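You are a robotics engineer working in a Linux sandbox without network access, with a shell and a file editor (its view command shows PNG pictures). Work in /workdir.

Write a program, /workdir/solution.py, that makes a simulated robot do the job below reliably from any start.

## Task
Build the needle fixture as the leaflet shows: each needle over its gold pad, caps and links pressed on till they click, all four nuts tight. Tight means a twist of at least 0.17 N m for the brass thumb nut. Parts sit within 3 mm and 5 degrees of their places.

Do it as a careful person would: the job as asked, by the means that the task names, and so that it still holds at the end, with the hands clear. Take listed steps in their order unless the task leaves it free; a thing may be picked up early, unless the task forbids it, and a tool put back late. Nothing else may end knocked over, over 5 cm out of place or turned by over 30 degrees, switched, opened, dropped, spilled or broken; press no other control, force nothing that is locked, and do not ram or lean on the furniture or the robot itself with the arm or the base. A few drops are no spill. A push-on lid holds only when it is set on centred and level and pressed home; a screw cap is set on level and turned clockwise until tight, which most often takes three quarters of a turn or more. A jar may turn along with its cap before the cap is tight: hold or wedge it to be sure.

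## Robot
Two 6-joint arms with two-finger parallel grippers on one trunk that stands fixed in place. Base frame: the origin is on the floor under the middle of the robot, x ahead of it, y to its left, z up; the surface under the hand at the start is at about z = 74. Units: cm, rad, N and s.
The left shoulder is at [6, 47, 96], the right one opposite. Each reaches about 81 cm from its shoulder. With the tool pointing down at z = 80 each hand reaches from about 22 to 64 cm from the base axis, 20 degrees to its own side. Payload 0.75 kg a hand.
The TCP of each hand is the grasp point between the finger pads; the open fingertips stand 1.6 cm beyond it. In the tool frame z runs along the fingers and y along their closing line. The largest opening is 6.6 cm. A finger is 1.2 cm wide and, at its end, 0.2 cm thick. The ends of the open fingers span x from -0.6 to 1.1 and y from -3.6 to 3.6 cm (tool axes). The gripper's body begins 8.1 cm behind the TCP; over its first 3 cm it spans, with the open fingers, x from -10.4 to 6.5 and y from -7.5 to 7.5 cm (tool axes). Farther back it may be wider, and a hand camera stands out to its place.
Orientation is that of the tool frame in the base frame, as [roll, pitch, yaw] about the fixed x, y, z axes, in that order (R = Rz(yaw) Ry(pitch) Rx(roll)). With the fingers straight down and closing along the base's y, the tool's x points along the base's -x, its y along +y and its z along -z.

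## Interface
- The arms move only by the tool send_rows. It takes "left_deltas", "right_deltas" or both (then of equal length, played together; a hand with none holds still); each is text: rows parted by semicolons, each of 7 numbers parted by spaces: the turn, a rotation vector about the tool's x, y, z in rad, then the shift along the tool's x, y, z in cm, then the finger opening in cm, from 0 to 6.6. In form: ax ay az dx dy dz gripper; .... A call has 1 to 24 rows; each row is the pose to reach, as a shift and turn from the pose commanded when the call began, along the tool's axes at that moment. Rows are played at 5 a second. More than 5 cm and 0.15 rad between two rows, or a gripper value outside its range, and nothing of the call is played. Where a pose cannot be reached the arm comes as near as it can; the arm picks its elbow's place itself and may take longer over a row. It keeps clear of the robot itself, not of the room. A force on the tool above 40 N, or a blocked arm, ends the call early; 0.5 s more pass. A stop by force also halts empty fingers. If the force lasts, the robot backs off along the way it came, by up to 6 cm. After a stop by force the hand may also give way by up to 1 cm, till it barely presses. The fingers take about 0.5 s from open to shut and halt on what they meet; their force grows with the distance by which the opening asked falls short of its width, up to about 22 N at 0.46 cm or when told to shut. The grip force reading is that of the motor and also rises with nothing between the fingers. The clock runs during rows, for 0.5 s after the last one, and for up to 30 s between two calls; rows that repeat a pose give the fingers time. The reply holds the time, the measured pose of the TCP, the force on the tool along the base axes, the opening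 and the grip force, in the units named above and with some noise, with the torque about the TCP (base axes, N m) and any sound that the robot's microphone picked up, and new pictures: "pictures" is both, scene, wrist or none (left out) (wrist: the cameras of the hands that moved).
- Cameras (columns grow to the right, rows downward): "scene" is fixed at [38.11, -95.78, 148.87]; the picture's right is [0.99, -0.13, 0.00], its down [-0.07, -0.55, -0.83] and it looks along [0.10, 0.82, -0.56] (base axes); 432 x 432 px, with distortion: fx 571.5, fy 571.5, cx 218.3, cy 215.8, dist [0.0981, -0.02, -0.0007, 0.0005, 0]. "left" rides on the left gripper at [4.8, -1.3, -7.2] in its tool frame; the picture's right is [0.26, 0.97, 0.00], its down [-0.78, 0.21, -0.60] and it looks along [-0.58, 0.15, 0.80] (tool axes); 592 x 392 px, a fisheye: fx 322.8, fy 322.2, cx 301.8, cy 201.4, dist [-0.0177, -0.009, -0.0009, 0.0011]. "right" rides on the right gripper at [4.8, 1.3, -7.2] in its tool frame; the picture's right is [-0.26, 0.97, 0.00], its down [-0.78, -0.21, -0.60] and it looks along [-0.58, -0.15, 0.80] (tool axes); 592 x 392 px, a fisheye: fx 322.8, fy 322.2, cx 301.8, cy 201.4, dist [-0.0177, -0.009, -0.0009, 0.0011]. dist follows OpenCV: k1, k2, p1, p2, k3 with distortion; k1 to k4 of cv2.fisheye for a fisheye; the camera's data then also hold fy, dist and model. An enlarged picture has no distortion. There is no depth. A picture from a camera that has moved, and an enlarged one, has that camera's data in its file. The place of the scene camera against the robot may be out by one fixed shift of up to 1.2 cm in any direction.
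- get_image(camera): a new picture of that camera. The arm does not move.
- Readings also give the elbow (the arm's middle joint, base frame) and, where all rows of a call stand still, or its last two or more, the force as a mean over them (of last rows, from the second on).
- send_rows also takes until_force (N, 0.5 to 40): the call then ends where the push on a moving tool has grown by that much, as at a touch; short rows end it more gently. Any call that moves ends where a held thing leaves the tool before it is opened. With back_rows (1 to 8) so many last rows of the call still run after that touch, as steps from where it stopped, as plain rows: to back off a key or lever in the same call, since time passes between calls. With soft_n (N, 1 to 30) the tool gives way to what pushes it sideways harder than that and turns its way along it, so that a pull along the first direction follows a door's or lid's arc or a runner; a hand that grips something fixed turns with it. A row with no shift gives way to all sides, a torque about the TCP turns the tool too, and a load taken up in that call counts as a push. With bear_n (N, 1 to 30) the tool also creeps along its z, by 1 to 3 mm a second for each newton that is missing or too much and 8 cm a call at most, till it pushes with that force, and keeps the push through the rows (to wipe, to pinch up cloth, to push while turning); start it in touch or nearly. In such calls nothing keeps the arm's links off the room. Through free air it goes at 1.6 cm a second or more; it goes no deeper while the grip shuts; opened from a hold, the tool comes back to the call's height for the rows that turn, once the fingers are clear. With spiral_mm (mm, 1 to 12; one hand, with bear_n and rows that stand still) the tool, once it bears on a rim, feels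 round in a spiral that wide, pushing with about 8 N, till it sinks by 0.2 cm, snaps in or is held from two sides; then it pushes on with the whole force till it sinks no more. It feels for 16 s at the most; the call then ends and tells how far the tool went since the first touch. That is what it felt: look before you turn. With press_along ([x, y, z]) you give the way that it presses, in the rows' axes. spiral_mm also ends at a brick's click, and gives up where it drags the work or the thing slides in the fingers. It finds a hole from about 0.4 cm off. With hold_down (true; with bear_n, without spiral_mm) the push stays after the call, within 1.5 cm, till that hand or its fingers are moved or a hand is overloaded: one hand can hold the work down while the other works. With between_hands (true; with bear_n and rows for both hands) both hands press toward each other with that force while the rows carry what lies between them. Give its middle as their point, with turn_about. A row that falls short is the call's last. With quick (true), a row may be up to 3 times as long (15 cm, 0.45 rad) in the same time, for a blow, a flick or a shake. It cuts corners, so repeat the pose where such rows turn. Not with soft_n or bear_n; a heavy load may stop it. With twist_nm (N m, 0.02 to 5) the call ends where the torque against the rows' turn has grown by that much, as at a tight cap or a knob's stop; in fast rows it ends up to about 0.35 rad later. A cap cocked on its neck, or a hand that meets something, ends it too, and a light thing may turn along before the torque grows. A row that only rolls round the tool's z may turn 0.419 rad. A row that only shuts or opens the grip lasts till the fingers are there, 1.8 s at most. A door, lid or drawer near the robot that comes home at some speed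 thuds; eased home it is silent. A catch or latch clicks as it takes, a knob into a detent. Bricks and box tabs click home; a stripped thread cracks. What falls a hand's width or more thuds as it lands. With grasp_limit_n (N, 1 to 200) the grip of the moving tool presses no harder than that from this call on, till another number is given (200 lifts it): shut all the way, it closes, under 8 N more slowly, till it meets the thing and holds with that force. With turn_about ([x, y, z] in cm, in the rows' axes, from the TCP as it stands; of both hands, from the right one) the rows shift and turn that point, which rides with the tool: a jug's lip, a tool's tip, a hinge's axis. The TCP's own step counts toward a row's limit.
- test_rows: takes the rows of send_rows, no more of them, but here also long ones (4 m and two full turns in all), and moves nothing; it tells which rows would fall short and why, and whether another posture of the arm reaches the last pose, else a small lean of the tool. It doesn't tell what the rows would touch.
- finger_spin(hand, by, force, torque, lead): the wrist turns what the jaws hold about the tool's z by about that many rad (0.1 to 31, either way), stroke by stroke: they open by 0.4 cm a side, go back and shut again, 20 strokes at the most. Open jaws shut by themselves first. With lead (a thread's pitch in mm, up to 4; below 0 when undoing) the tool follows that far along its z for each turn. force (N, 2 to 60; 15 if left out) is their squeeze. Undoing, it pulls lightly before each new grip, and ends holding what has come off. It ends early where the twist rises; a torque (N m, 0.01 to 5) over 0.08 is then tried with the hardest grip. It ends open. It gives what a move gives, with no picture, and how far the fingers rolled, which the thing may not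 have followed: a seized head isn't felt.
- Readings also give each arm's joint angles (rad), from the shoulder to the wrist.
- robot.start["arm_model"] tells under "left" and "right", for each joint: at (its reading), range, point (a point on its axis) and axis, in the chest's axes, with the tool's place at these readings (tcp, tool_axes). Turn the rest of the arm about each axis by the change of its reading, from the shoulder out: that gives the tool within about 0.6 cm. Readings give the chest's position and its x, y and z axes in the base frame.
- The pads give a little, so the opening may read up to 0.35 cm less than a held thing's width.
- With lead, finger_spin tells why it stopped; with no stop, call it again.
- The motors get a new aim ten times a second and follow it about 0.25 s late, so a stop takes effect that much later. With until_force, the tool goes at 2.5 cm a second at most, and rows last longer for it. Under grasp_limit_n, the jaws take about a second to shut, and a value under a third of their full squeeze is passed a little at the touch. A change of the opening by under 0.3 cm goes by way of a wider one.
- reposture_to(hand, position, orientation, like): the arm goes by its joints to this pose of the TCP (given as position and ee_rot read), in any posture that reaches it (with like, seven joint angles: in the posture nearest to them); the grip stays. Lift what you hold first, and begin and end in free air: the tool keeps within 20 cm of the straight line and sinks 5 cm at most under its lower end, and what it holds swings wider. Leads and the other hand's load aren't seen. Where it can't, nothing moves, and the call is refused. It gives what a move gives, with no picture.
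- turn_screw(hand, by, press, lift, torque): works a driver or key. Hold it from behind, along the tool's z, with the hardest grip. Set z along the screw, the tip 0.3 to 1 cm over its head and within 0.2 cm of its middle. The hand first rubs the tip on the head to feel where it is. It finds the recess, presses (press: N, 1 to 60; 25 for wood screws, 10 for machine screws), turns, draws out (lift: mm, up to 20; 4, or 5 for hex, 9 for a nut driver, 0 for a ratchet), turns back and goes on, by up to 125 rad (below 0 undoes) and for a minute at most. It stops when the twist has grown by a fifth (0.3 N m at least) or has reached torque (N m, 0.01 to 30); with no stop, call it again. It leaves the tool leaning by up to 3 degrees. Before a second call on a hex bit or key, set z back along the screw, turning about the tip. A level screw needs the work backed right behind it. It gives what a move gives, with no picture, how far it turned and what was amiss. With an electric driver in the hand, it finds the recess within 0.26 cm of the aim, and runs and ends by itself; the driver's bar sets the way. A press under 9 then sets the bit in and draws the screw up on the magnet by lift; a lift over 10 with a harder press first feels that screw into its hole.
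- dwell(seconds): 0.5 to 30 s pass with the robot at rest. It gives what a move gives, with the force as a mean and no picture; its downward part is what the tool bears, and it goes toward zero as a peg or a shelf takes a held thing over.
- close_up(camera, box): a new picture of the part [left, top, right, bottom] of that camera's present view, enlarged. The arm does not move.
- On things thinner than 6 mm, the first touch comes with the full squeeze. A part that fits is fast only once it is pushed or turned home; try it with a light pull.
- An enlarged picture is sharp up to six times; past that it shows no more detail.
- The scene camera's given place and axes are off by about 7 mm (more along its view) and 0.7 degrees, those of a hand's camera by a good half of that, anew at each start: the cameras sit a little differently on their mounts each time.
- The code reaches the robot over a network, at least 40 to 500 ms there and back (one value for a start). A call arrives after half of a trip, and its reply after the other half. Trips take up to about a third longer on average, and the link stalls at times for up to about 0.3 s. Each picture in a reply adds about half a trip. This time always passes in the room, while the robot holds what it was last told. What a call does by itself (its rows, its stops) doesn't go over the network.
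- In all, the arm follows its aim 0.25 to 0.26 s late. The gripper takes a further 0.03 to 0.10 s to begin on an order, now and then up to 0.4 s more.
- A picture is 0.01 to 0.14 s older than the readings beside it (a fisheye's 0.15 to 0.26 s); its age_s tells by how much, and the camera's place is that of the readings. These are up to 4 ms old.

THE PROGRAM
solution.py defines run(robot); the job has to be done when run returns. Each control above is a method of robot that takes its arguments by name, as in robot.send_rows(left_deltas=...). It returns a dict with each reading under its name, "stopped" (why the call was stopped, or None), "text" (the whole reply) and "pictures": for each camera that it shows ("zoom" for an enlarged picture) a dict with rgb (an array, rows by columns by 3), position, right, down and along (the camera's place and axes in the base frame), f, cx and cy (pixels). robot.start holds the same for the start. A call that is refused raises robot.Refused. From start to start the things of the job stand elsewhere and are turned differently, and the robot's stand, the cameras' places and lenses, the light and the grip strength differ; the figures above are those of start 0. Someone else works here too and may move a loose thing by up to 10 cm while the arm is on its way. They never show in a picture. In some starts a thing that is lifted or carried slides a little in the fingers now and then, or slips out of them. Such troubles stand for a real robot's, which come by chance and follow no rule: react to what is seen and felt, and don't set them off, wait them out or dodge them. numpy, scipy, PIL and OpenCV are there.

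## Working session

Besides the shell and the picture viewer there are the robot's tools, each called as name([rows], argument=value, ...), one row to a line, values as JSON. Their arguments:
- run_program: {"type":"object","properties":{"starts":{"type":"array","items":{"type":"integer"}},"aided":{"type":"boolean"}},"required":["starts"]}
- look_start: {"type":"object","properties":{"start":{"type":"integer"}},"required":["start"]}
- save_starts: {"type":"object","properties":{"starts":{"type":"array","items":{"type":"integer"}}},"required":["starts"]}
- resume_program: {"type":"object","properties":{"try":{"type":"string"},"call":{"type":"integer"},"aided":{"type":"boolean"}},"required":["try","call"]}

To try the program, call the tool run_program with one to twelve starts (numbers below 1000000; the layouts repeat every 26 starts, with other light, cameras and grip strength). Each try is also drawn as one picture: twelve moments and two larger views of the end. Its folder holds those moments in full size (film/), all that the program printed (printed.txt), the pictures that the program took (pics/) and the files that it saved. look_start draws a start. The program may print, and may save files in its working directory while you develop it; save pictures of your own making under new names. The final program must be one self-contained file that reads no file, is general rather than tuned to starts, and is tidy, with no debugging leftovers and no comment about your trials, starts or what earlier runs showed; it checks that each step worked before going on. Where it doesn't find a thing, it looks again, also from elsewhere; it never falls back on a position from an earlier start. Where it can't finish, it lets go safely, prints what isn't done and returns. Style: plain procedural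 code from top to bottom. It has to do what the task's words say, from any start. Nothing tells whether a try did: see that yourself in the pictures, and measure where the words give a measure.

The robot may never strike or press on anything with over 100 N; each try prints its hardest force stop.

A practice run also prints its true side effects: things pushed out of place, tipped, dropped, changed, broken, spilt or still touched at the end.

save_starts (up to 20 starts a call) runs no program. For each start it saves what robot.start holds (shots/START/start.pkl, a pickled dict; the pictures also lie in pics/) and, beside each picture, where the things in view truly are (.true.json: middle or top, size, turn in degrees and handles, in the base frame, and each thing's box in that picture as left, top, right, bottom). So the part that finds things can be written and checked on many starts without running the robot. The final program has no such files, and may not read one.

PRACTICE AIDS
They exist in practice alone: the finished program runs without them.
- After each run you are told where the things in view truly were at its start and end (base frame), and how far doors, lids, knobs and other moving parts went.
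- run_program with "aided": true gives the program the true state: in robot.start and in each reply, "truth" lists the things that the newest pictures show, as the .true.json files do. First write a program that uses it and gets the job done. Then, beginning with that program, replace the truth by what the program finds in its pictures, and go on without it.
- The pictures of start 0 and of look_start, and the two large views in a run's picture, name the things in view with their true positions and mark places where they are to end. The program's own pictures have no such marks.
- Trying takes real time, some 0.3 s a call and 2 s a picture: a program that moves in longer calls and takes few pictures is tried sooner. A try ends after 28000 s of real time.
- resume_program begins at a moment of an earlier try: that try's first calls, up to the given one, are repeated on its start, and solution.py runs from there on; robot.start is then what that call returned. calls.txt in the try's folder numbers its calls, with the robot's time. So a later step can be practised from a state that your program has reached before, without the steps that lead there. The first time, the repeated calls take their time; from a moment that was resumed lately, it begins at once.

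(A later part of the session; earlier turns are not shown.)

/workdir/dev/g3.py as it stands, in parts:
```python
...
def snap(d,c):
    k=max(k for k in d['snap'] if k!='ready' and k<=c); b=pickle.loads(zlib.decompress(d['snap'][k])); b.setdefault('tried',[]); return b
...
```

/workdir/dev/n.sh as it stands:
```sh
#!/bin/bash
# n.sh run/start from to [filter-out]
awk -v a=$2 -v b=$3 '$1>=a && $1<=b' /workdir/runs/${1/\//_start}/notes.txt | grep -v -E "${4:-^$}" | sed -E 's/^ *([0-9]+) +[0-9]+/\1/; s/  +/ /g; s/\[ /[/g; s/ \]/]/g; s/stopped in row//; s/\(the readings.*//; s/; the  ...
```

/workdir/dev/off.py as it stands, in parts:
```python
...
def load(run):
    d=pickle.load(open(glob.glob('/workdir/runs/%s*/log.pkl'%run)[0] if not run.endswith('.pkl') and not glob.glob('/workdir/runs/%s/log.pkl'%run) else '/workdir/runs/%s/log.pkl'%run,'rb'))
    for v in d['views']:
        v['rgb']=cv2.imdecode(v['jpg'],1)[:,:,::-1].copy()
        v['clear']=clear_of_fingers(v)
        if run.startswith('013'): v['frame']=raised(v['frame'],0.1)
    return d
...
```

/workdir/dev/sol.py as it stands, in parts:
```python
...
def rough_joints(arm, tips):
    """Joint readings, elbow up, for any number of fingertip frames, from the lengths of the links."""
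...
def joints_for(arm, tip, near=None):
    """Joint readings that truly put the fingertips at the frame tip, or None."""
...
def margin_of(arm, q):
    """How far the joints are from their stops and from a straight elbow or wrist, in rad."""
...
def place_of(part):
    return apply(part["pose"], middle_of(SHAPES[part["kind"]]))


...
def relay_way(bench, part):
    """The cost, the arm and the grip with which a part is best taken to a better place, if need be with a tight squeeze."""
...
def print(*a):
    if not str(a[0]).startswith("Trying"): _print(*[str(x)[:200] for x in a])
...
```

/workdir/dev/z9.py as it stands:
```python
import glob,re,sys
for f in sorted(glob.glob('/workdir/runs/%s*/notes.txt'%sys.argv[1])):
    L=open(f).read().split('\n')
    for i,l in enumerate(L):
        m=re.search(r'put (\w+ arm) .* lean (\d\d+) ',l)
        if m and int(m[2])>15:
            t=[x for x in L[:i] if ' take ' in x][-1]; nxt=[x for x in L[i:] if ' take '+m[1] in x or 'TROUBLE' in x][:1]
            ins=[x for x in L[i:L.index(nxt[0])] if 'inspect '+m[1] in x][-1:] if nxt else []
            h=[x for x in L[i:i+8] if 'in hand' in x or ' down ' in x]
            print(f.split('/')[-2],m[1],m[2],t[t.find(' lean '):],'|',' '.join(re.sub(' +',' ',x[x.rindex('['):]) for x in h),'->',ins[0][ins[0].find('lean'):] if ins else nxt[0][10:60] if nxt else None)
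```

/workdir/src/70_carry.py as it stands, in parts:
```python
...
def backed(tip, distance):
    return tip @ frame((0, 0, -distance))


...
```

View /workdir/pics/m.png

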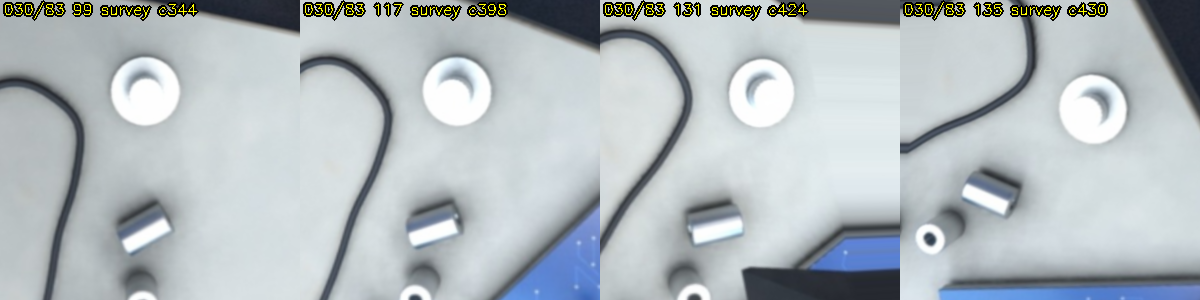

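```bash
cd /workdir/dev; cat g3.py | head -24; cat > g8.py <<'E'
from g3 import *
d=load('030_start87'); b=snap(d,254); b['missed']=[]
p=min([p for p in b['parts'] if p['kind']=='nut'],key=lambda p:np.linalg.norm(place_of(p)[:2]-[39.7,-15.3]))
for _ in range(3):
    cost,arm,grip=relay_way(b,p); planned=p['pose']@grip['approach']; b['missed'].append(planned)
    print(cost,arm['side'],planned[:3,2].round(2),arm['range'].round(2).tolist())
    for back in (0,3,6,8):
        t=backed(planned,back); q=joints_for(arm,t); print(back,rough_joints(arm,t).round(2),None if q is None else q.round(2),margin_of(arm,q))
E
python3 g8.py; W=170 ./n.sh 030/25 790 1020 "settle|sink|dots|blotch|in hand|at grip"
```

```text
from off import *
import zlib, sol
def snap(d,c):
    k=max(k for k in d['snap'] if k!='ready' and k<=c); b=pickle.loads(zlib.decompress(d['snap'][k])); b.setdefault('tried',[]); return b
def replay_inspect(run,call,kind,pose=None):
    d=load(run); b=snap(d,call)
    vs=[v for v in d['views'] if v['tag']=='inspect' and call-6<=v['call']<=call][-2:]
    it=iter(vs); sol.view_from=lambda *a,**k: True; sol.look_at=lambda *a,**k: next(it); sol.call_on=lambda r,b,a:a
    return d,b,vs
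if __name__=='__main__':
    ims=[]
    for run,call,kind,c,rest in (('026_start38',375,'red link',(36.1,9,74.5),1),('026_start42',378,'red link',(41.7,28.3,75.5),0),('026_start44',465,'black link',(38.9,.1,74.5),1),('026_start58',215,'board',(45.5,1.4,74.8),0)):
        d,b,vs=replay_inspect(run,call,kind); sh=SHAPES[kind]
        sp=sorted(spot(vs[0],sh,sh['rests'][rest],np.array(c),1.5),key=lambda s:-s[0])
        g=sp[0][1] if sp else shifted(resting(sh,sh['rests'][rest]),[c[0],c[1],0])
        t=time.time(); f=sol.inspect(None,b,dict(kind=kind,pose=g,merit=0.4))
        print(run,kind,round(f['merit'],2),round(f['weakest'],2),place_of(f).round(1),f['pose'][2,:3].round(2),'%.1fs'%(time.time()-t))
        for v in vs:
            k=cut_out(v,place_of(f),radius_of(sh)+1.5,150/(radius_of(sh)+1.5)); k['rgb']=k['rgb'].clip(0,255).astype(np.uint8)
            ims.append(dots_on(k,edges_from(sh,f['pose'],k['frame'][:3,3]))[:298,:298])
        b['parts']=[p for p in b['parts'] if p['kind']!=kind]+[f]; r=relay_way(b,f); print('   relay',round(r[0],1),r[1]['side'],None if r[2] is None else (r[2]['width'],r[2]['cost']))
    show(ims,4)
11.295061359731053 right [-0.03 -0.64 -0.77] [[-3.05, 3.05], [-1.82, 1.22], [0.03, 3.11], [-3.05, 3.05], [-1.83, 2.2], [-3.05, 3.05]]
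0 [ 0.92  1.15  0.83 -0.39  1.7  -0.32] [ 0.92  1.15  0.83 -0.39  1.7  -0.33] 0.06422430984154626
3 [ 0.94  1.2   0.65 -0.39  1.83 -0.36] [ 0.94  1.19  0.65 -0.4   1.83 -0.36] 0.01717635072271917
6 [ 0.96  1.38  0.2  -0.43  2.08 -0.45] None -1.0
8 [ 0.97  1.35  0.2  -0.43  2.11 -0.45] None -1.0
15.948033039916824 right [ 0.1  -0.67 -0.74] [[-3.05, 3.05], [-1.82, 1.22], [0.03, 3.11], [-3.05, 3.05], [-1.83, 2.2], [-3.05, 3.05]]
0 [ 0.97  1.12  0.92 -0.5   1.64 -0.17] [ 0.97  1.12  0.92 -0.5   1.64 -0.17] 0.09499691030755875
3 [ 0.99  1.15  0.78 -0.5   1.75 -0.2 ] [ 0.99  1.14  0.78 -0.5   1.75 -0.21] 0.06728744879698345
6 [ 1.02  1.21  0.58 -0.5   1.88 -0.25] [ 1.02  1.21  0.58 -0.5   1.88 -0.25] 0.0056963613577003525
8 [ 1.03  1.33  0.28 -0.54  2.04 -0.33] [ 1.03  1.33  0.27 -0.54  2.04 -0.33] -0.27811125061599307
18.432139834328044 right [ 0.13 -0.76 -0.64] [[-3.05, 3.05], [-1.82, 1.22], [0.03, 3.11], [-3.05, 3.05], [-1.83, 2.2], [-3.05, 3.05]]
0 [ 1.    1.19  0.83 -0.58  1.76  2.64] [ 1.    1.18  0.83 -0.59  1.76  2.64] 0.027946939743665133
3 [ 1.02  1.24  0.65 -0.59  1.89  2.59] [ 1.02  1.24  0.65 -0.59  1.88  2.59] -0.029300261929952054
6 [ 1.05  1.43  0.2  -0.65  2.11  2.45] None -1.0
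8 [ 1.06  1.41  0.2  -0.65  2.14  2.45] None -1.0
791 off [0.05 -0.07 2.01]
798 check #208 0.86 [-0.04 -0.04 -0.] [0. -0. 0.5] truth [2.15 5.31 2.2]
798 FITTED red arm True
798 REHEARSED FLIP yellow arm
798 relay cost 38.1
798 take yellow arm left [32.3 8.3 74.5] lean 43 x 4.5 w 0.57 span 0.57 cost 7.0
803 seen #209 0.93 [-0.09 0.02 -0.] [-0.1 0.6 0.2]
807 shut 0.49 of 0.57
808 put yellow arm [32.9 -11.9 75.1] lean 106 cost 30.9
812 down [-0.13 -0.05 -0.01]
814 search yellow arm 2
827 inspect yellow arm 0.81 -> 0.94 odds 1.09 [34.1 -7.5 75.] lean 180
827 direct yellow arm inf
827 relay cost 113.6
827 take yellow arm right [34.1 -7.5 75.] lean 0 x 0.0 w 1.79 span 1.79 cost 5.0
829 seen #217 0.96 [-0. 0.01 0.01] [-0. -0.3 0.]
833 shut 1.66 of 1.79
834 put yellow arm [33.5 -11.6 74.9] lean 180 cost 107.1
836 REHEARSED DROP yellow arm [33.5 -11.3 83.9]
838 TROUBLE the held thing left the tool (rehearsed) 
839 search yellow arm 2
849 inspect yellow arm 0.40 -> 0.85 odds 1.00 [34.7 -14. 74.6] lean 88
849 direct yellow arm inf
849 relay cost 28.9
849 take yellow arm right [34.7 -14. 74.6] lean 6 x 0.0 w 0.89 span 0.89 cost 13.0
851 seen #224 0.78 [-0.01 -0.07 0.02] [-0.1 -0.3 -0.2]
855 shut 0.87 of 0.89
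856 put yellow arm [47.6 9.7 74.6] lean 40 cost 50.9
859 down [0.04 0.09 0.23]
861 search yellow arm 2
874 inspect yellow arm 0.74 -> 0.74 odds 0.89 [44.3 10.8 74.5] lean 88
874 direct yellow arm inf
874 relay cost 19.7
874 take yellow arm left [44.3 10.8 74.5] lean 22 x 0.0 w 0.89 span 0.89 cost 5.8
877 seen #232 0.77 [-0.02 -0.1 0.03] [-0.3 0.2 -0.2]
881 shut 0.88 of 0.89
882 put yellow arm [45.9 1.7 74.6] lean 40 cost 14.5
886 down [-0.08 0.09 -0.04]
888 search yellow arm 2
904 inspect yellow arm 0.71 -> 0.75 odds 0.90 [48.8 3.4 74.7] lean 89
904 direct yellow arm inf
904 relay cost 51.3
904 take yellow arm left [48.8 3.4 74.7] lean 46 x 2.0 w 0.84 span 2.34 cost 26.5
906 seen #240 0.80 [0.03 0.25 0.01] [-0.4 0.4 0.8]
910 shut 0.83 of 0.84
911 put yellow arm [47.4 -3.2 74.8] lean 74 cost 21.9
915 down [-0.09 0.18 -0.37]
917 search yellow arm 2
934 inspect yellow arm 0.78 -> 0.88 odds 1.03 [51. 0.9 75.] lean 179
934 direct yellow arm inf
934 relay cost 113.1
934 take yellow arm right [51. 0.9 75.] lean 16 x 0.0 w 1.79 span 1.79 cost 5.0
939 seen #248 0.96 [0.05 -0.06 0.01] [0.1 -0.4 0.1]
943 shut 1.68 of 1.79
944 put yellow arm [46.1 -34. 74.9] lean 180 cost 110.1
947 down [-0.2 0. -0.1]
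949 search yellow arm 2
959 inspect yellow arm 0.84 -> 0.95 odds 1.10 [49.4 -33.8 75.] lean 180
959 direct yellow arm inf
959 relay cost 105.9
959 take yellow arm right [49.4 -33.8 75.] lean 43 x 4.5 w 0.57 span 1.57 cost 20.0
959 TROUBLE out of the right arm's reach 
959 direct yellow arm inf
959 relay cost 111.1
959 take yellow arm right [49.4 -33.8 75.] lean 43 x 4.5 w 0.57 span 1.57 cost 20.0
959 TROUBLE out of the right arm's reach 
959 direct yellow arm inf
959 relay cost 112.5
959 take yellow arm right [49.4 -33.8 75.] lean 0 x 0.0 w 1.79 span 1.79 cost 5.0
961 seen #256 0.95 [-0. 0.02 0.] [-0.3 0. -0.1]
965 shut 1.71 of 1.79
966 put yellow arm [46.8 -33.6 74.9] lean 180 cost 107.6
969 down [-0.09 -0. 0.02]
971 search yellow arm 2
981 inspect yellow arm 0.82 -> 0.94 odds 1.09 [50.1 -33.8 75.] lean 180
981 direct yellow arm inf
981 relay cost 112.7
981 take yellow arm right [50.1 -33.8 75.] lean 0 x 0.0 w 1.79 span 1.79 cost 5.0
983 seen #264 0.96 [0.03 0. 0.01] [-0.3 0. -0.1]
987 shut 1.68 of 1.79
988 put yellow arm [33.6 -12.1 74.9] lean 180 cost 107.5
991 down [-0.04 -0.05 0.02]
993 search yellow arm 2
1004 inspect yellow arm 0.85 -> 0.90 odds 1.05 [33.3 -15.3 75.1] lean 177
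1004 direct yellow arm inf
1004 relay cost 42.5
1004 take yellow arm right [33.3 -15.3 75.1] lean 44 x 4.5 w 0.57 span 1.07 cost 14.3
1007 seen #272 0.87 [0.04 0.02 -0.] [-0.1 -0.4 -0.]
1011 TROUBLE the fingers didn't get hold of the yellow arm 
1011 direct yellow arm inf
1011 relay cost 48.1
1011 take yellow arm right [33.4 -15.3 75.1] lean 44 x 4.5 w 0.57 span 1.07 cost 14.3
1013 seen #273 0.86 [-0.01 0.02 -0.01] [-0.2 -0.4 0.]
1017 CRASH Traceback (most recent call last):
```

```bash
cd /workdir/src; cat 50_shapes.py; cd ../dev; python3 z9.py 030 | tail -30
```

```text
# ---------------------------------------------------------------- shapes

def circle(x, y, z, radius):
    angle = np.linspace(0, 2 * np.pi, int(np.clip(radius * 40, 4, 48)), endpoint=False)
    return np.c_[x + radius * np.cos(angle), y + radius * np.sin(angle), z + 0 * angle,
                 -np.sin(angle), np.cos(angle), 0 * angle]


def rectangle(x, y, z, half_x, half_y):
    corners = [(x + i * half_x, y + j * half_y, z) for i, j in ((1, 1), (-1, 1), (-1, -1), (1, -1), (1, 1))]
    return np.concatenate([line(a, b, 0.25, 0.1) for a, b in zip(corners, corners[1:])])


@cache
def outline(mark):
    return circle(*mark) if len(mark) == 4 else rectangle(*mark)


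def solid_edges(solid, eye):
    x, y, bottom, top, *size = solid
    if len(size) == 1:
        toward = np.arctan2(eye[1] - y, eye[0] - x)
        spread = np.arccos(min(1.0, size[0] / (np.hypot(eye[0] - x, eye[1] - y) + 1e-9)))
        posts = [(x + size[0] * np.cos(a), y + size[0] * np.sin(a)) for a in (toward + spread, toward - spread)]
    else:
        posts = [(x + i * size[0], y + j * size[1]) for i in (-1, 1) for j in (-1, 1)]
    side_on = np.hypot(eye[0] - x, eye[1] - y) / np.linalg.norm(eye - [x, y, top])
    edges = [line((*post, bottom), (*post, top), 0.15 / side_on, 0.1) for post in posts if (top - bottom) * side_on > 0.3]
    return np.concatenate(edges + [outline((x, y, z, *size)) for z in (top, bottom)])


def hidden(points, eye, solids, grow=-0.02):
    """Which points lie behind or in one of the solids, seen from eye."""
    way = eye - points
    way[np.abs(way) < 1e-9] = 1e-9
    out = np.zeros(len(points), bool)
    for x, y, bottom, top, *size in solids:
        at = points - [x, y, (bottom + top) / 2]
        half = np.array([size[0], size[-1], (top - bottom) / 2]) + grow
        ends = np.array([(-half - at) / way, (half - at) / way])
        enter, leave = ends.min(axis=0).max(axis=1), ends.max(axis=0).min(axis=1)
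        if len(size) == 1:
            a, b = (way[:, :2] ** 2).sum(axis=1), (way[:, :2] * at[:, :2]).sum(axis=1)
            root = np.sqrt(np.maximum(b * b - a * ((at[:, :2] ** 2).sum(axis=1) - half[0] ** 2), 0))
            enter, leave = np.maximum(enter, (-b - root) / a), np.minimum(leave, (-b + root) / a)
        out |= np.maximum(enter, 0) < leave
    return out


def edges_from(shape, pose, eye):
    """Points with directions on those edges of a shape at pose that can be seen from eye."""
    eye = apply(inv(pose), eye)
    edges = np.concatenate([solid_edges(solid, eye) for solid in shape["solids"]]
                           + [outline(mark) for mark in shape["marks"]])
    edges = edges[~hidden(edges[:, :3], eye, shape["solids"])]
    return np.c_[apply(pose, edges[:, :3]), edges[:, 3:] @ pose[:3, :3].T]


@cache
def filling(solid, share, spacing):
    """Points that fill the inner share of a solid."""
    x, y, bottom, top, *size = solid
    half = np.array([size[0], size[-1], (top - bottom) / 2]) * share
    points = np.stack(np.meshgrid(*[np.linspace(-h, h, int(2 * h / spacing) + 2) for h in half]), axis=3).reshape(-1, 3)
    if len(size) == 1:
        points[:, :2] *= np.minimum(1, half[0] / (np.linalg.norm(points[:, :2], axis=1, keepdims=True) + 1e-9))
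    return points + [x, y, (bottom + top) / 2]


def body_of(shape, spacing=0.4):
    return np.concatenate([filling(solid, 1.0, spacing) for solid in shape["solids"]])


def core_of(shape):
    """Points that show in the shape's own colour from any side."""
    bulky = [solid for solid in shape["solids"] if solid[-1] > 0.25]
    return np.concatenate([filling(solid, 0.7, 1.0) for solid in bulky])


def middle_of(shape):
    body = body_of(shape, 20.0)
    return (body.min(axis=0) + body.max(axis=0)) / 2


def radius_of(shape):
    return np.linalg.norm(body_of(shape) - middle_of(shape), axis=1).max()


def lengthwise(pose, edges):
    return edges[np.abs(edges[:, 3:] @ pose[:3, 0]) > 0.999]


def run_on(shape, pose, edges):
    """The shape's lengthwise edges drawn on past its ends, where none should show."""
    axis, ends = pose[:3, 0], body_of(shape)[:, 0]
    moved = np.concatenate([lengthwise(pose, edges) + np.r_[way * 0.4 * np.ptp(ends) * axis, 0, 0, 0] for way in (-1, 1)])
    along = (moved[:, :3] - pose[:3, 3]) @ axis
    return moved[((along < ends.min() - 0.3) | (along > ends.max() + 0.3)) & (shape["period"] > 0)]


def resting(shape, rest):
    """The shape's pose as it lies on or over the table, its middle over the origin."""
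    T = frame(R=rot([0, rest[1], 0]) @ rot([rest[0], 0, 0]))
    middle = apply(T, middle_of(shape))
    return shifted(T, [-middle[0], -middle[1], TABLE + rest[2] - apply(T, body_of(shape))[:, 2].min()])


# ---------------------------------------------------------------- a shape's place in pictures

def likeness(image, colour):
    """From 1 where the picture has that colour to 0 where it clearly has not.

    Black is judged against what is round it, and any colour may be paler where the picture is overexposed.
    """
    red, green, blue = np.log(image.astype(np.float32) + 10).transpose(2, 0, 1)
    bright = np.maximum(np.maximum(red, green), blue)
    if colour == "black":
        bright -= max(0.0, np.percentile(bright, 70) - 5.0)
    values, paler = (red - green, blue - green, bright), np.interp(bright, [5.4, 5.53], [1.0, 0.4])
    off = sum(np.abs(np.clip(value, np.minimum(low, low * paler), np.maximum(high, high * paler)) - value)
              for value, (low, high) in zip(values, COLOURS[colour]))
    return np.clip(1 - off / 0.12, 0, 1)


def edge_field(image):
    """Each pixel's edge as a vector at twice its angle, of a length that saturates at 1."""
    level = np.sqrt(cv2.GaussianBlur(image.astype(np.float32), (0, 0), 0.6) + 20)
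    du, dv = cv2.Sobel(level, -1, 1, 0), cv2.Sobel(level, -1, 0, 1)
    field = np.dstack([(du * du - dv * dv).sum(axis=2), 2 * (du * dv).sum(axis=2)])
    strength = np.linalg.norm(field, axis=2, keepdims=True)
    return field / (strength + (1.0 + 2.0 * np.sqrt(np.percentile(strength, 30))) ** 2)


def doubled(directions):
    """What edge_field shows along lines that run in these directions."""
    angle = 2 * np.arctan2(directions[:, 1], directions[:, 0])
    return -np.c_[np.cos(angle), np.sin(angle)]


def balanced(expected):
    """Weights that add up to 1 and keep edges of one direction from outvoting the rest."""
    weights = np.exp(6 * (expected @ expected.T - 1)).sum(axis=1) ** -0.7
    return weights / weights.sum()


def evidence(view, colour):
    """Edges and colour in one picture, blank where fingers are."""
    layers = np.dstack([edge_field(view["rgb"]), likeness(view["rgb"], colour) - 0.5])
    return (layers * (view["clear"] > 0.008)[..., None]).astype(np.float32)


def spot(view, shape, rest, centre, radius):
    """Likely poses of a shape that rests so, within radius of centre, each with a score."""
    pose = resting(shape, rest)
    edges = edges_from(shape, pose, np.array([0.01, 0.01, 1000.0]))
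    blanks = run_on(shape, pose, edges)
    scale = np.clip(32 / radius_of(shape), 5, 8)
    half = int(radius_of(shape) * scale) + 2
    low = np.asarray(centre)[:2] - radius - half / scale
    _, pixels = from_above(view, low, low + 2 * (radius + half / scale), np.median(edges[:, 2]), scale)
    shrink = np.median(np.linalg.norm(np.diff(pixels[::8], axis=1), axis=2))
    flat = {"rgb": sample(softened(view, 0.4 * shrink), pixels), "clear": sample(view["clear"], pixels)}
    layers = cv2.GaussianBlur(evidence(flat, shape["colour"]), (0, 0), 0.7)
    rows, columns = np.nonzero(layers[half:-half, half:-half, 2] > 0.2)
    if len(rows) < 12:
        return []
    first = np.maximum([rows.min() - half, columns.min() - half], 0)
    layers = layers[first[0]:rows.max() + 3 * half, first[1]:columns.max() + 3 * half]
    size = [fft.next_fast_len(n, real=True) for n in layers.shape[:2]]
    spectrum = fft.rfft2(layers.transpose(2, 0, 1), size)
    period = shape["period"] if rest[0] % np.pi == 0 and rest[1] % np.pi == 0 else 2 * np.pi
    score = np.zeros(np.subtract(layers.shape[:2], 2 * half), np.float32)
    turn = score.copy()
    core, weights = apply(pose, core_of(shape)), balanced(doubled(edges[:, 3:]))
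    for yaw in np.linspace(0, period, int(period * radius_of(shape) * scale / 2.2) + 1, endpoint=False):
        R, kernel = rot_z(yaw), np.zeros((2 * half + 1, 2 * half + 1, 3), np.float32)
        expected = np.c_[doubled((edges[:, 3:] @ R.T)[:, 1::-1]), np.zeros(len(edges))]
        for points, values in ((edges[:, :3], expected * weights[:, None]), (core, np.array([0, 0, 0.3 / len(core)]))):
            i, j = half - np.round((points @ R.T)[:, :2] * scale).astype(int).T
            np.add.at(kernel, (i, j), values)
        match = fft.irfft2((spectrum * fft.rfft2(kernel.transpose(2, 0, 1), size)).sum(axis=0), size)
        match = match[2 * half:len(layers), 2 * half:layers.shape[1]]
        turn[match > score] = yaw
        score = np.maximum(score, match)
    found = []
    for i, j in np.argwhere((score == cv2.dilate(score, np.ones((7, 7)))) & (score > 0.38)):
        R = rot_z(turn[i, j])
        spots = ((blanks[:, :3] @ R.T)[:, :2] * scale + [i + half, j + half])[:, ::-1]
        found.append((score[i, j] - running_on(layers, spots, (blanks[:, 3:] @ R.T)[:, 1::-1]),
                      flat_frame(*(low + (first + [i, j] + half) / scale), 0, turn[i, j]) @ pose))
    return found


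def running_on(layers, pixels, directions):
    """The penalty for edges of the shape's colour that show along these blank lines."""
    if not len(pixels):
        return 0.0
    seen = sample(layers, pixels[None])[0]
    coloured = np.clip(0.25 + 2.5 * (seen[:, 2] > -0.2).mean(), 0, 1)
    return 0.5 * coloured * max(0.0, (seen[:, :2] * doubled(directions)).sum(axis=1).mean())


def pixel_motion(view, points, centre):
    """Pixels of points, and how they move with a shift and a turn about centre."""
    pixels = project(view, points)
    by_shift = np.stack([project(view, points + 1e-3 * e) - pixels for e in np.eye(3)], axis=2) / 1e-3
    return pixels, np.concatenate([by_shift, np.cross((points - centre)[:, None], by_shift)], axis=2)


def nudged(pose, centre, step):
    R = rot(step[3:])
    return frame(centre + R @ (pose[:3, 3] - centre) + step[:3], R @ pose[:3, :3])


def agreement(cut, layers, shape, pose, steps):
    """How well edges and colour agree with the shape at each of some steps away from pose."""
    centre = apply(pose, middle_of(shape))
    edges = edges_from(shape, pose, cut["frame"][:3, 3])
    pixels, motion = pixel_motion(cut, np.r_[edges[:, :3], apply(pose, core_of(shape))], centre)
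    count = len(edges)
    expected = doubled((motion[:count, :, :3] @ edges[:, 3:, None])[..., 0])
    seen = sample(layers, pixels + (steps @ motion.reshape(-1, 6).T).reshape(len(steps), -1, 2))
    clear = shown(cut, pixels, 0.008)
    weights = balanced(expected)
    return ((seen[:, :count, :2] * expected).sum(axis=2) @ weights / max(clear[:count] @ weights, cut["least"]),
            seen[:, count:, 2].sum(axis=1) / max(clear[count:].sum(), 0.4 * (len(pixels) - count)) + 0.5)


def hunt(cuts, shape, pose, spread, blurs=(3.0, 3.0, 2.0, 1.2, 1.2, 0.6), count=250):
    """A random search that closes in on the pose that agrees best; spread may be a matrix."""
    root = np.diag(spread) if np.ndim(spread) == 1 else spread
    for blur in blurs:
        steps = RANDOM.normal(size=(count, len(root))) @ root
        steps[0] = 0
        score = 0
        for cut in cuts:
            if blur not in cut:
                cut[blur] = cv2.GaussianBlur(cut["layers"], (0, 0), blur)
            edges, colour = agreement(cut, cut[blur], shape, pose, steps)
            score = score + edges + 0.25 * colour
        best = steps[np.argsort(-score)[:count // 14]]
        step = best[:count // 40].mean(axis=0)
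        pose = nudged(pose, apply(pose, middle_of(shape)), step)
        root = np.linalg.qr(np.r_[(best - step) / np.sqrt(len(best)), 0.3 * root], mode="r")
    return pose


def fit(cuts, shape, pose, prior, spread, reaches=(5, 3, 2, 2)):
    """Lays the shape's edges on those of the pictures, within spread of the pose prior; spread may be a matrix."""
    middle, root = middle_of(shape), np.diag(spread) if np.ndim(spread) == 1 else spread
    for reach in reaches:
        centre = apply(pose, middle)
        off = np.r_[centre - apply(prior, middle), rot_vector(pose[:3, :3] @ prior[:3, :3].T)] @ np.linalg.pinv(root)
        rows, gaps = [], []
        for cut in cuts:
            edges = edges_from(shape, pose, cut["frame"][:3, 3])
            found_at, across, found = find_edges(cut, edges, reach)
            pixels, motion = pixel_motion(cut, edges[:, :3], centre)
            found &= shown(cut, pixels, 0.008)
            rows.append((across[:, None] @ motion)[found, 0] @ root.T)
            gaps.append(((found_at - pixels) * across).sum(axis=1)[found])
        rows, gaps, step = np.concatenate(rows), np.concatenate(gaps), np.zeros(len(root))
        for _ in range(4):
            weight = 2.0 / np.sqrt((1 + ((gaps - rows @ step) / (reach / 4)) ** 2) * (1 + len(gaps) / len(cuts)))
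            step = np.linalg.lstsq(np.r_[rows * weight[:, None], np.eye(len(root))], np.r_[gaps * weight, -off], rcond=None)[0]
        pose = nudged(pose, centre, step @ root)
    return pose


def cuts_around(views, shape, pose, extra, scale):
    cuts = [cut_out(view, apply(pose, middle_of(shape)), radius_of(shape) + extra, scale) for view in views]
    return [dict(cut, layers=evidence(cut, shape["colour"])) for cut in cuts]


def rate(cuts, shape, pose):
    """The share of the shape's edges, and of its colour, that the pictures show."""
    return np.mean([agreement(cut, cut["layers"], shape, pose, np.zeros((1, 6))) for cut in cuts], axis=0)[:, 0]


def traced(view, edges):
    """The pixels of edges, and their directions there."""
    pixels = project(view, edges[:, :3])
    return pixels, project(view, edges[:, :3] + 0.01 * edges[:, 3:]) - pixels


def gleam(view, shape, pose):
    """What an arm's needle adds to its merit where it is seen from the side: a thin line, bright against anything dark."""
    foot = np.array([shape["solids"][2][0], 0, 0])
    way = apply(inv(pose), view["frame"][:3, 3]) - foot
    side = np.cross(way, [0, 0, 1]) / np.linalg.norm(way)
    across, down = np.mgrid[-0.5:0.51:0.05, 0.3:1.01:0.1][..., None]
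    pixels = project(view, apply(pose, (foot + across * side - down * [0, 0, 1]).reshape(-1, 3)))
    if np.linalg.norm(side) < 0.85 or not shown(view, pixels).all():
        return 0.0
    level = np.log(sample(view["rgb"], pixels[None])[0] + 10.0).mean(axis=1).reshape(len(across), -1)
    steps = np.array([level[5:-5] - level[:-10], level[5:-5] - level[10:]])
    bright, dark = [np.median((sign * steps).min(axis=0), axis=1).max() for sign in (1, -1)]
    return np.interp(max(bright, min(dark, 0.2)), [0.0, 0.1, 0.27, 0.8], [-0.12, 0.0, 0.0, 0.18])


def merit_of(views, kind, pose):
    """How sure it is that a part lies at pose: its edges and colour show, end where it ends, and it is borne."""
    shape = SHAPES[kind]
    cuts = cuts_around(views, shape, pose, 0.8 * radius_of(shape), np.clip(100 / radius_of(shape), 18, 30))
    shares = np.array([rate([cut], shape, pose) for cut in cuts])
    merit = shares[:, 0].mean() - 0.8 * max(0.0, 0.5 - shares[:, 1].max())
    for cut in cuts:
        edges = edges_from(shape, pose, cut["frame"][:3, 3])
        merit -= running_on(cut["layers"], *traced(cut, run_on(shape, pose, edges))) / len(cuts)
        if "arm" in kind:
            pixels, directions = traced(cut, lengthwise(pose, edges))
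            bar = (sample(cut["layers"], pixels[None])[0, :, :2] * doubled(directions)).sum()
            merit += (0.4 * min(0.15, bar / max(1, shown(cut, pixels, 0.008).sum()) - 0.6) + gleam(cut, shape, pose)) / len(cuts)
    lowest = apply(pose, body_of(shape))[:, 2].min() - TABLE
    steep = abs(pose[2, 0]) - 0.72 if "arm" in kind else 0.0
    return merit - 0.2 * max(0.0, -0.5 - lowest, lowest - 5.5, 5 * steep)


def rolled(pose, angle):
    """A needle arm's pose turned about its bar."""
    return pose @ frame((0, 0, 0.44), rot([angle, 0, 0])) @ frame((0, 0, -0.44))


def wrong_way_up(view, shape, pose):
    """Whether the view shows a needle on an arm's upper face, or none on its lower face."""
    root = shape["solids"][2][0]
    way = apply(inv(pose), view["frame"][:3, 3]) - [root, 0, 0.44]
    x, y = np.mgrid[-1.3:0.11:0.05, -0.12:0.13:0.04].reshape(2, -1)
    pixels = project(view, apply(pose, np.c_[root + x, y, np.full(x.size, 0.44 + 0.42 * np.sign(way[2]))]))
    if abs(way[2]) < 0.7 * np.linalg.norm(way) or not shown(view, pixels).all():
        return False
    level = np.log(sample(softened(view, 0.04 * view["f"] / np.linalg.norm(way)), pixels[None])[0] + 10.0)
    blotch = np.percentile(np.abs(level - np.median(level, axis=0)).max(axis=1)[x > -0.15], 70)
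    note("    blotch %.2f up %.2f" % (blotch, way[2] / np.linalg.norm(way)))  #D
    return blotch > 0.2 if way[2] > 0 else blotch < 0.1


def best_of(cuts, shape, poses):
    return max(poses, key=lambda pose: rate(cuts, shape, pose) @ [1, 0.3])


def make_out(views, kind, guesses, slack, depth=0.0, tilt=0.0):
    """The pose of a part that agrees best with the views, from some guesses."""
    shape = SHAPES[kind]
    scale = np.clip(75 / radius_of(shape), 14, 28)
    cuts = cuts_around(views, shape, guesses[0], 2.5 * slack + depth + 1.0, scale)
    turn = 0.08 if shape["period"] or lean_of(guesses[0]) > 0.3 else 0.0
    search = np.array([slack, slack, depth, tilt, tilt, turn])
    rough = best_of(cuts, shape, [hunt(cuts, shape, guess, search) for guess in guesses])
    cuts = cuts_around(views, shape, rough, 0.4, 1.6 * scale)
    return fit(cuts, shape, rough, guesses[0], search * [10, 10, 2, 2, 2, 5] + [0, 0, 0.07, 0.003, 0.003, 0])


def make_out_askew(views, kind, guess):
    """The same for a part that is tilted any way from the guess."""
    shape = SHAPES[kind]
    middle, body, most = apply(guess, middle_of(shape)), body_of(shape), min(0.8, 1.6 / radius_of(shape))
    starts = [nudged(guess, middle, share * most * np.array([0, 0, 0, np.cos(way), np.sin(way), 0]))
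              for share in (0.4, 1.0) for way in np.arange(8) * np.pi / 4]
    starts = [raised(start, apply(guess, body)[:, 2].min() - apply(start, body)[:, 2].min()) for start in starts]
    search, scale = np.repeat([0.35, 0.25 * most], 3), np.clip(45 / radius_of(shape), 10, 20)
    cuts = cuts_around(views, shape, guess, 2.5, scale)
    rough = best_of(cuts, shape, [hunt(cuts, shape, start, search, (3.0, 3.0, 2.0, 1.2, 0.6)) for start in starts])
    cuts = cuts_around(views, shape, rough, 1.0, 2 * scale)
    rough = best_of(cuts, shape, [hunt(cuts, shape, rough, search / 2) for _ in range(2)])
    return fit(cuts, shape, rough, rough, 2 * search)


def make_out_arm(views, kind, guess, rolls):
    """The same for a needle arm, which may lie at any height and slant and on any side."""
    shape = SHAPES[kind]
    middle = apply(guess, middle_of(shape))
    back = (views[0]["frame"][:3, 3] - middle) / (views[0]["frame"][2, 3] - middle[2])
    cuts = cuts_around(views, shape, guess, 3.0, 11)
    search = np.r_[np.diag([0.3, 0.3, 0.1, 0.2, 0.2, 0.08]), [np.r_[0.5 * back, 0, 0, 0]]]
    flipped = nudged(guess, middle, np.array([0, 0, 0, 0, 0, np.pi]))
    starts = [shifted(pose, height * back) for pose in (guess, flipped) for height in (0.0, 1.0)]
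    rough = best_of(cuts, shape, [hunt(cuts, shape, start, search) for start in starts])
    cuts = cuts_around(views, shape, rough, 2.0, 22)
    starts = [rolled(rough, angle) for angle in np.linspace(0, 2 * np.pi, rolls, endpoint=False)]
    starts += [shifted(rolled(guess, angle), height * back) for height in (-0.5, 0.0, 0.5)
               for angle in np.linspace(0, 2 * np.pi, min(rolls, 2), endpoint=False)]
    poses = []
    for start in starts:
        search = np.r_[np.diag([0.12, 0.12, 0.05, 0.03, 0.03, 0.02]), [np.r_[0.15 * back, 0, 0, 0]],
                       [np.r_[0, 0, 0, 0.25 * start[:3, 0]]]]
        pose = hunt(cuts, shape, start, search, (3.0, 2.0, 1.2, 0.6))
        poses.append(fit(cuts, shape, pose, pose, np.array([1, 1, 1, 0.3, 0.3, 0.3])))
    doubts = [0.08 * sum(wrong_way_up(cut, shape, pose) for cut in cuts) - 0.02 * pose[2, 2] for pose in poses]
    return poses[np.argmax([rate(cuts, shape, pose) @ [1, 0.3] for pose in poses] - np.array(doubts))]
030_start80 red arm 74  lean 42 x 4.5 w 0.57 span 1.57 cost 20.0 | [-0.05 0.01 0.25 -0. 0. -0. ] [ 0. -0.14 -0.13] -> lean 9
030_start80 yellow arm 106  lean 50 x 4.5 w 0.57 span 0.87 cost 17.0 | [ 0.1 -0.04 0.18 0. -0. 0. ] [-0.58 -0.51 -1.46] [ 0.82 -0.06 0.93 0. 6.6 0. ] [-0.25 -0.15 -0.4 ] -> TROUBLE something lies where the yellow arm was to
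030_start80 green arm 106  lean 35 x 4.5 w 0.57 span 0.57 cost 7.0 | [ 0.3 0.04 -0.23 0. 0.1 0. ] [-0.04 -0.07 -0.01] -> lean 177
030_start80 green arm 74  lean 43 x 4.5 w 0.57 span 0.57 cost 7.0 |  -> TROUBLE the held thing left the tool (rehearsed) 
030_start80 green arm 40  lean 13 x 0.0 w 0.89 span 0.89 cost 5.0 |  -> TROUBLE the held thing left the tool (rehearsed) 
030_start80 green arm 40  lean 5 x 0.0 w 0.89 span 0.89 cost 5.0 | [ 0.01 0.04 -0.14 0. 0. 0. ] [-0.04 0.17 0.02] -> lean 10
030_start87 yellow arm 106  lean 34 x 4.5 w 0.57 span 2.07 cost 26.5 | [1.05 0.02 0.73 0. 0.1 0. ] [ 0. 0.02 -0.12] -> lean 179
030_start87 yellow arm 74  lean 43 x 4.5 w 0.57 span 0.57 cost 7.0 | [-0.36 0.02 0.2 0. -0.2 -0. ] [ 0.01 0.18 -0.03] -> lean 11
030_start88 red arm 74  lean 43 x 4.5 w 0.57 span 1.07 cost 13.5 | [ 0.15 0.04 0.24 -0. -0. -0. ] [ 0.01 0.05 -0.03] -> lean 9
030_start88 green arm 40  lean 5 x 0.0 w 0.89 span 0.89 cost 5.0 | [-0.09 -0.01 0.12 0. -0.1 0. ] [-0.05 0.1 -0.15] -> lean 10
030_start88 black arm 106  lean 43 x 4.5 w 0.57 span 0.57 cost 7.0 | [-0.11 0.02 0.21 0. -0. 0. ] [-0.05 0. -0.11] -> lean 178
030_start88 black arm 74  lean 43 x 4.5 w 0.57 span 0.57 cost 7.0 | [-0.17 0.01 0.17 0. 0.2 -0. ] [ 0.03 -0.02 -0.11] -> lean 9
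030_start96 yellow arm 106  lean 34 x 4.5 w 0.57 span 0.57 cost 7.0 | [-0.07 -0.02 0.01 0. -0.1 0. ] [-0.12 -0.04 -0.15] -> lean 173
030_start96 yellow arm 74  lean 45 x 4.5 w 0.57 span 0.57 cost 7.0 |  -> TROUBLE the held thing left the tool (rehearsed) 
030_start96 yellow arm 40  lean 14 x 0.0 w 0.89 span 0.89 cost 5.0 | [-0. 0.01 0.08 -0. 0.2 0. ] [-0.19 0. -0.22] -> lean 9
030_start96 green arm 106  lean 42 x 4.5 w 0.57 span 0.57 cost 7.0 | [-0.08 0. 0.02 0. 0. 0. ] [-0.13 0.01 -0.08] -> lean 179
030_start96 green arm 74  lean 42 x 4.5 w 0.57 span 0.57 cost 7.8 |  -> TROUBLE the held thing left the tool (rehearsed) 
030_start96 green arm 180  lean 1 x 0.0 w 1.79 span 1.79 cost 5.0 | [ 0.26 -0.03 0.01 -0. 0.1 -0.5 ] [-0.2 -0.14 -0.05] -> lean 179
030_start96 green arm 180  lean 1 x 0.0 w 1.79 span 1.79 cost 5.0 | [ 0.22 0.01 -0.06 0. -0.2 -1.7 ] [0.06 0.05 0.01] -> lean 178
030_start96 green arm 180  lean 2 x 0.0 w 1.79 span 1.79 cost 5.8 | [-0.06 -0.02 0.01 -0. 0.1 -0.8 ] [-0. -0.06 -0.05] -> lean 178
030_start96 green arm 180  lean 7 x 0.0 w 1.79 span 1.79 cost 5.0 | [-0.18 -0.03 0.3 0.1 0.1 -1. ] [-0.02 -0.04 0.16] -> lean 177
030_start96 green arm 180  lean 3 x 0.0 w 1.79 span 1.79 cost 5.0 | [ 0.11 0.01 -0.05 -0. 0.2 -0.1 ] [-0.04 -0.05 -0.02] -> lean 174
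030_start96 green arm 180  lean 6 x 0.0 w 1.79 span 1.79 cost 5.0 | [ 0.19 -0.05 0.22 0. 0.1 0.5 ] [-0.06 -0.01 0.09] -> lean 178
030_start96 green arm 180  lean 2 x 0.0 w 1.79 span 1.79 cost 5.0 | [-0.14 -0.04 0.4 -0. 0. -0.5 ] [-0.13 -0.09 0.09] -> lean 177
030_start96 green arm 180  lean 3 x 0.0 w 1.79 span 1.79 cost 5.0 | [-0.06 -0.01 0.33 -0. 0.1 -1.1 ] [-0.03 0.09 -0.01] -> lean 179
030_start96 green arm 180  lean 9 x 0.0 w 1.79 span 1.79 cost 5.0 | [-0. -0.03 0.16 0.1 -0. -0.7 ] [ 0.02 -0.07 0.07] -> lean 179
030_start96 green arm 180  lean 1 x 0.0 w 1.79 span 1.79 cost 5.0 | [ 0.13 -0.01 -0.01 0. -0.1 -0.9 ] [-0.03 0.01 0.01] -> lean 179
030_start96 green arm 180  lean 1 x 0.0 w 1.79 span 1.79 cost 5.0 | [-0.03 -0.04 0.07 0. -0.1 -2. ] [ 0.05 -0.04 0.17] -> lean 179
030_start96 green arm 180  lean 1 x 0.0 w 1.79 span 1.79 cost 5.0 | [ 0.13 -0.02 0.06 -0. 0.2 -0.3 ] [0.08 0.12 0.05] -> lean 179
030_start96 green arm 180  lean 1 x 0.0 w 1.79 span 1.79 cost 5.0 | [ 0.08 -0.01 0.03 0. -0.5 -1.4 ] [-0.08 -0.16 0.05] -> None
```

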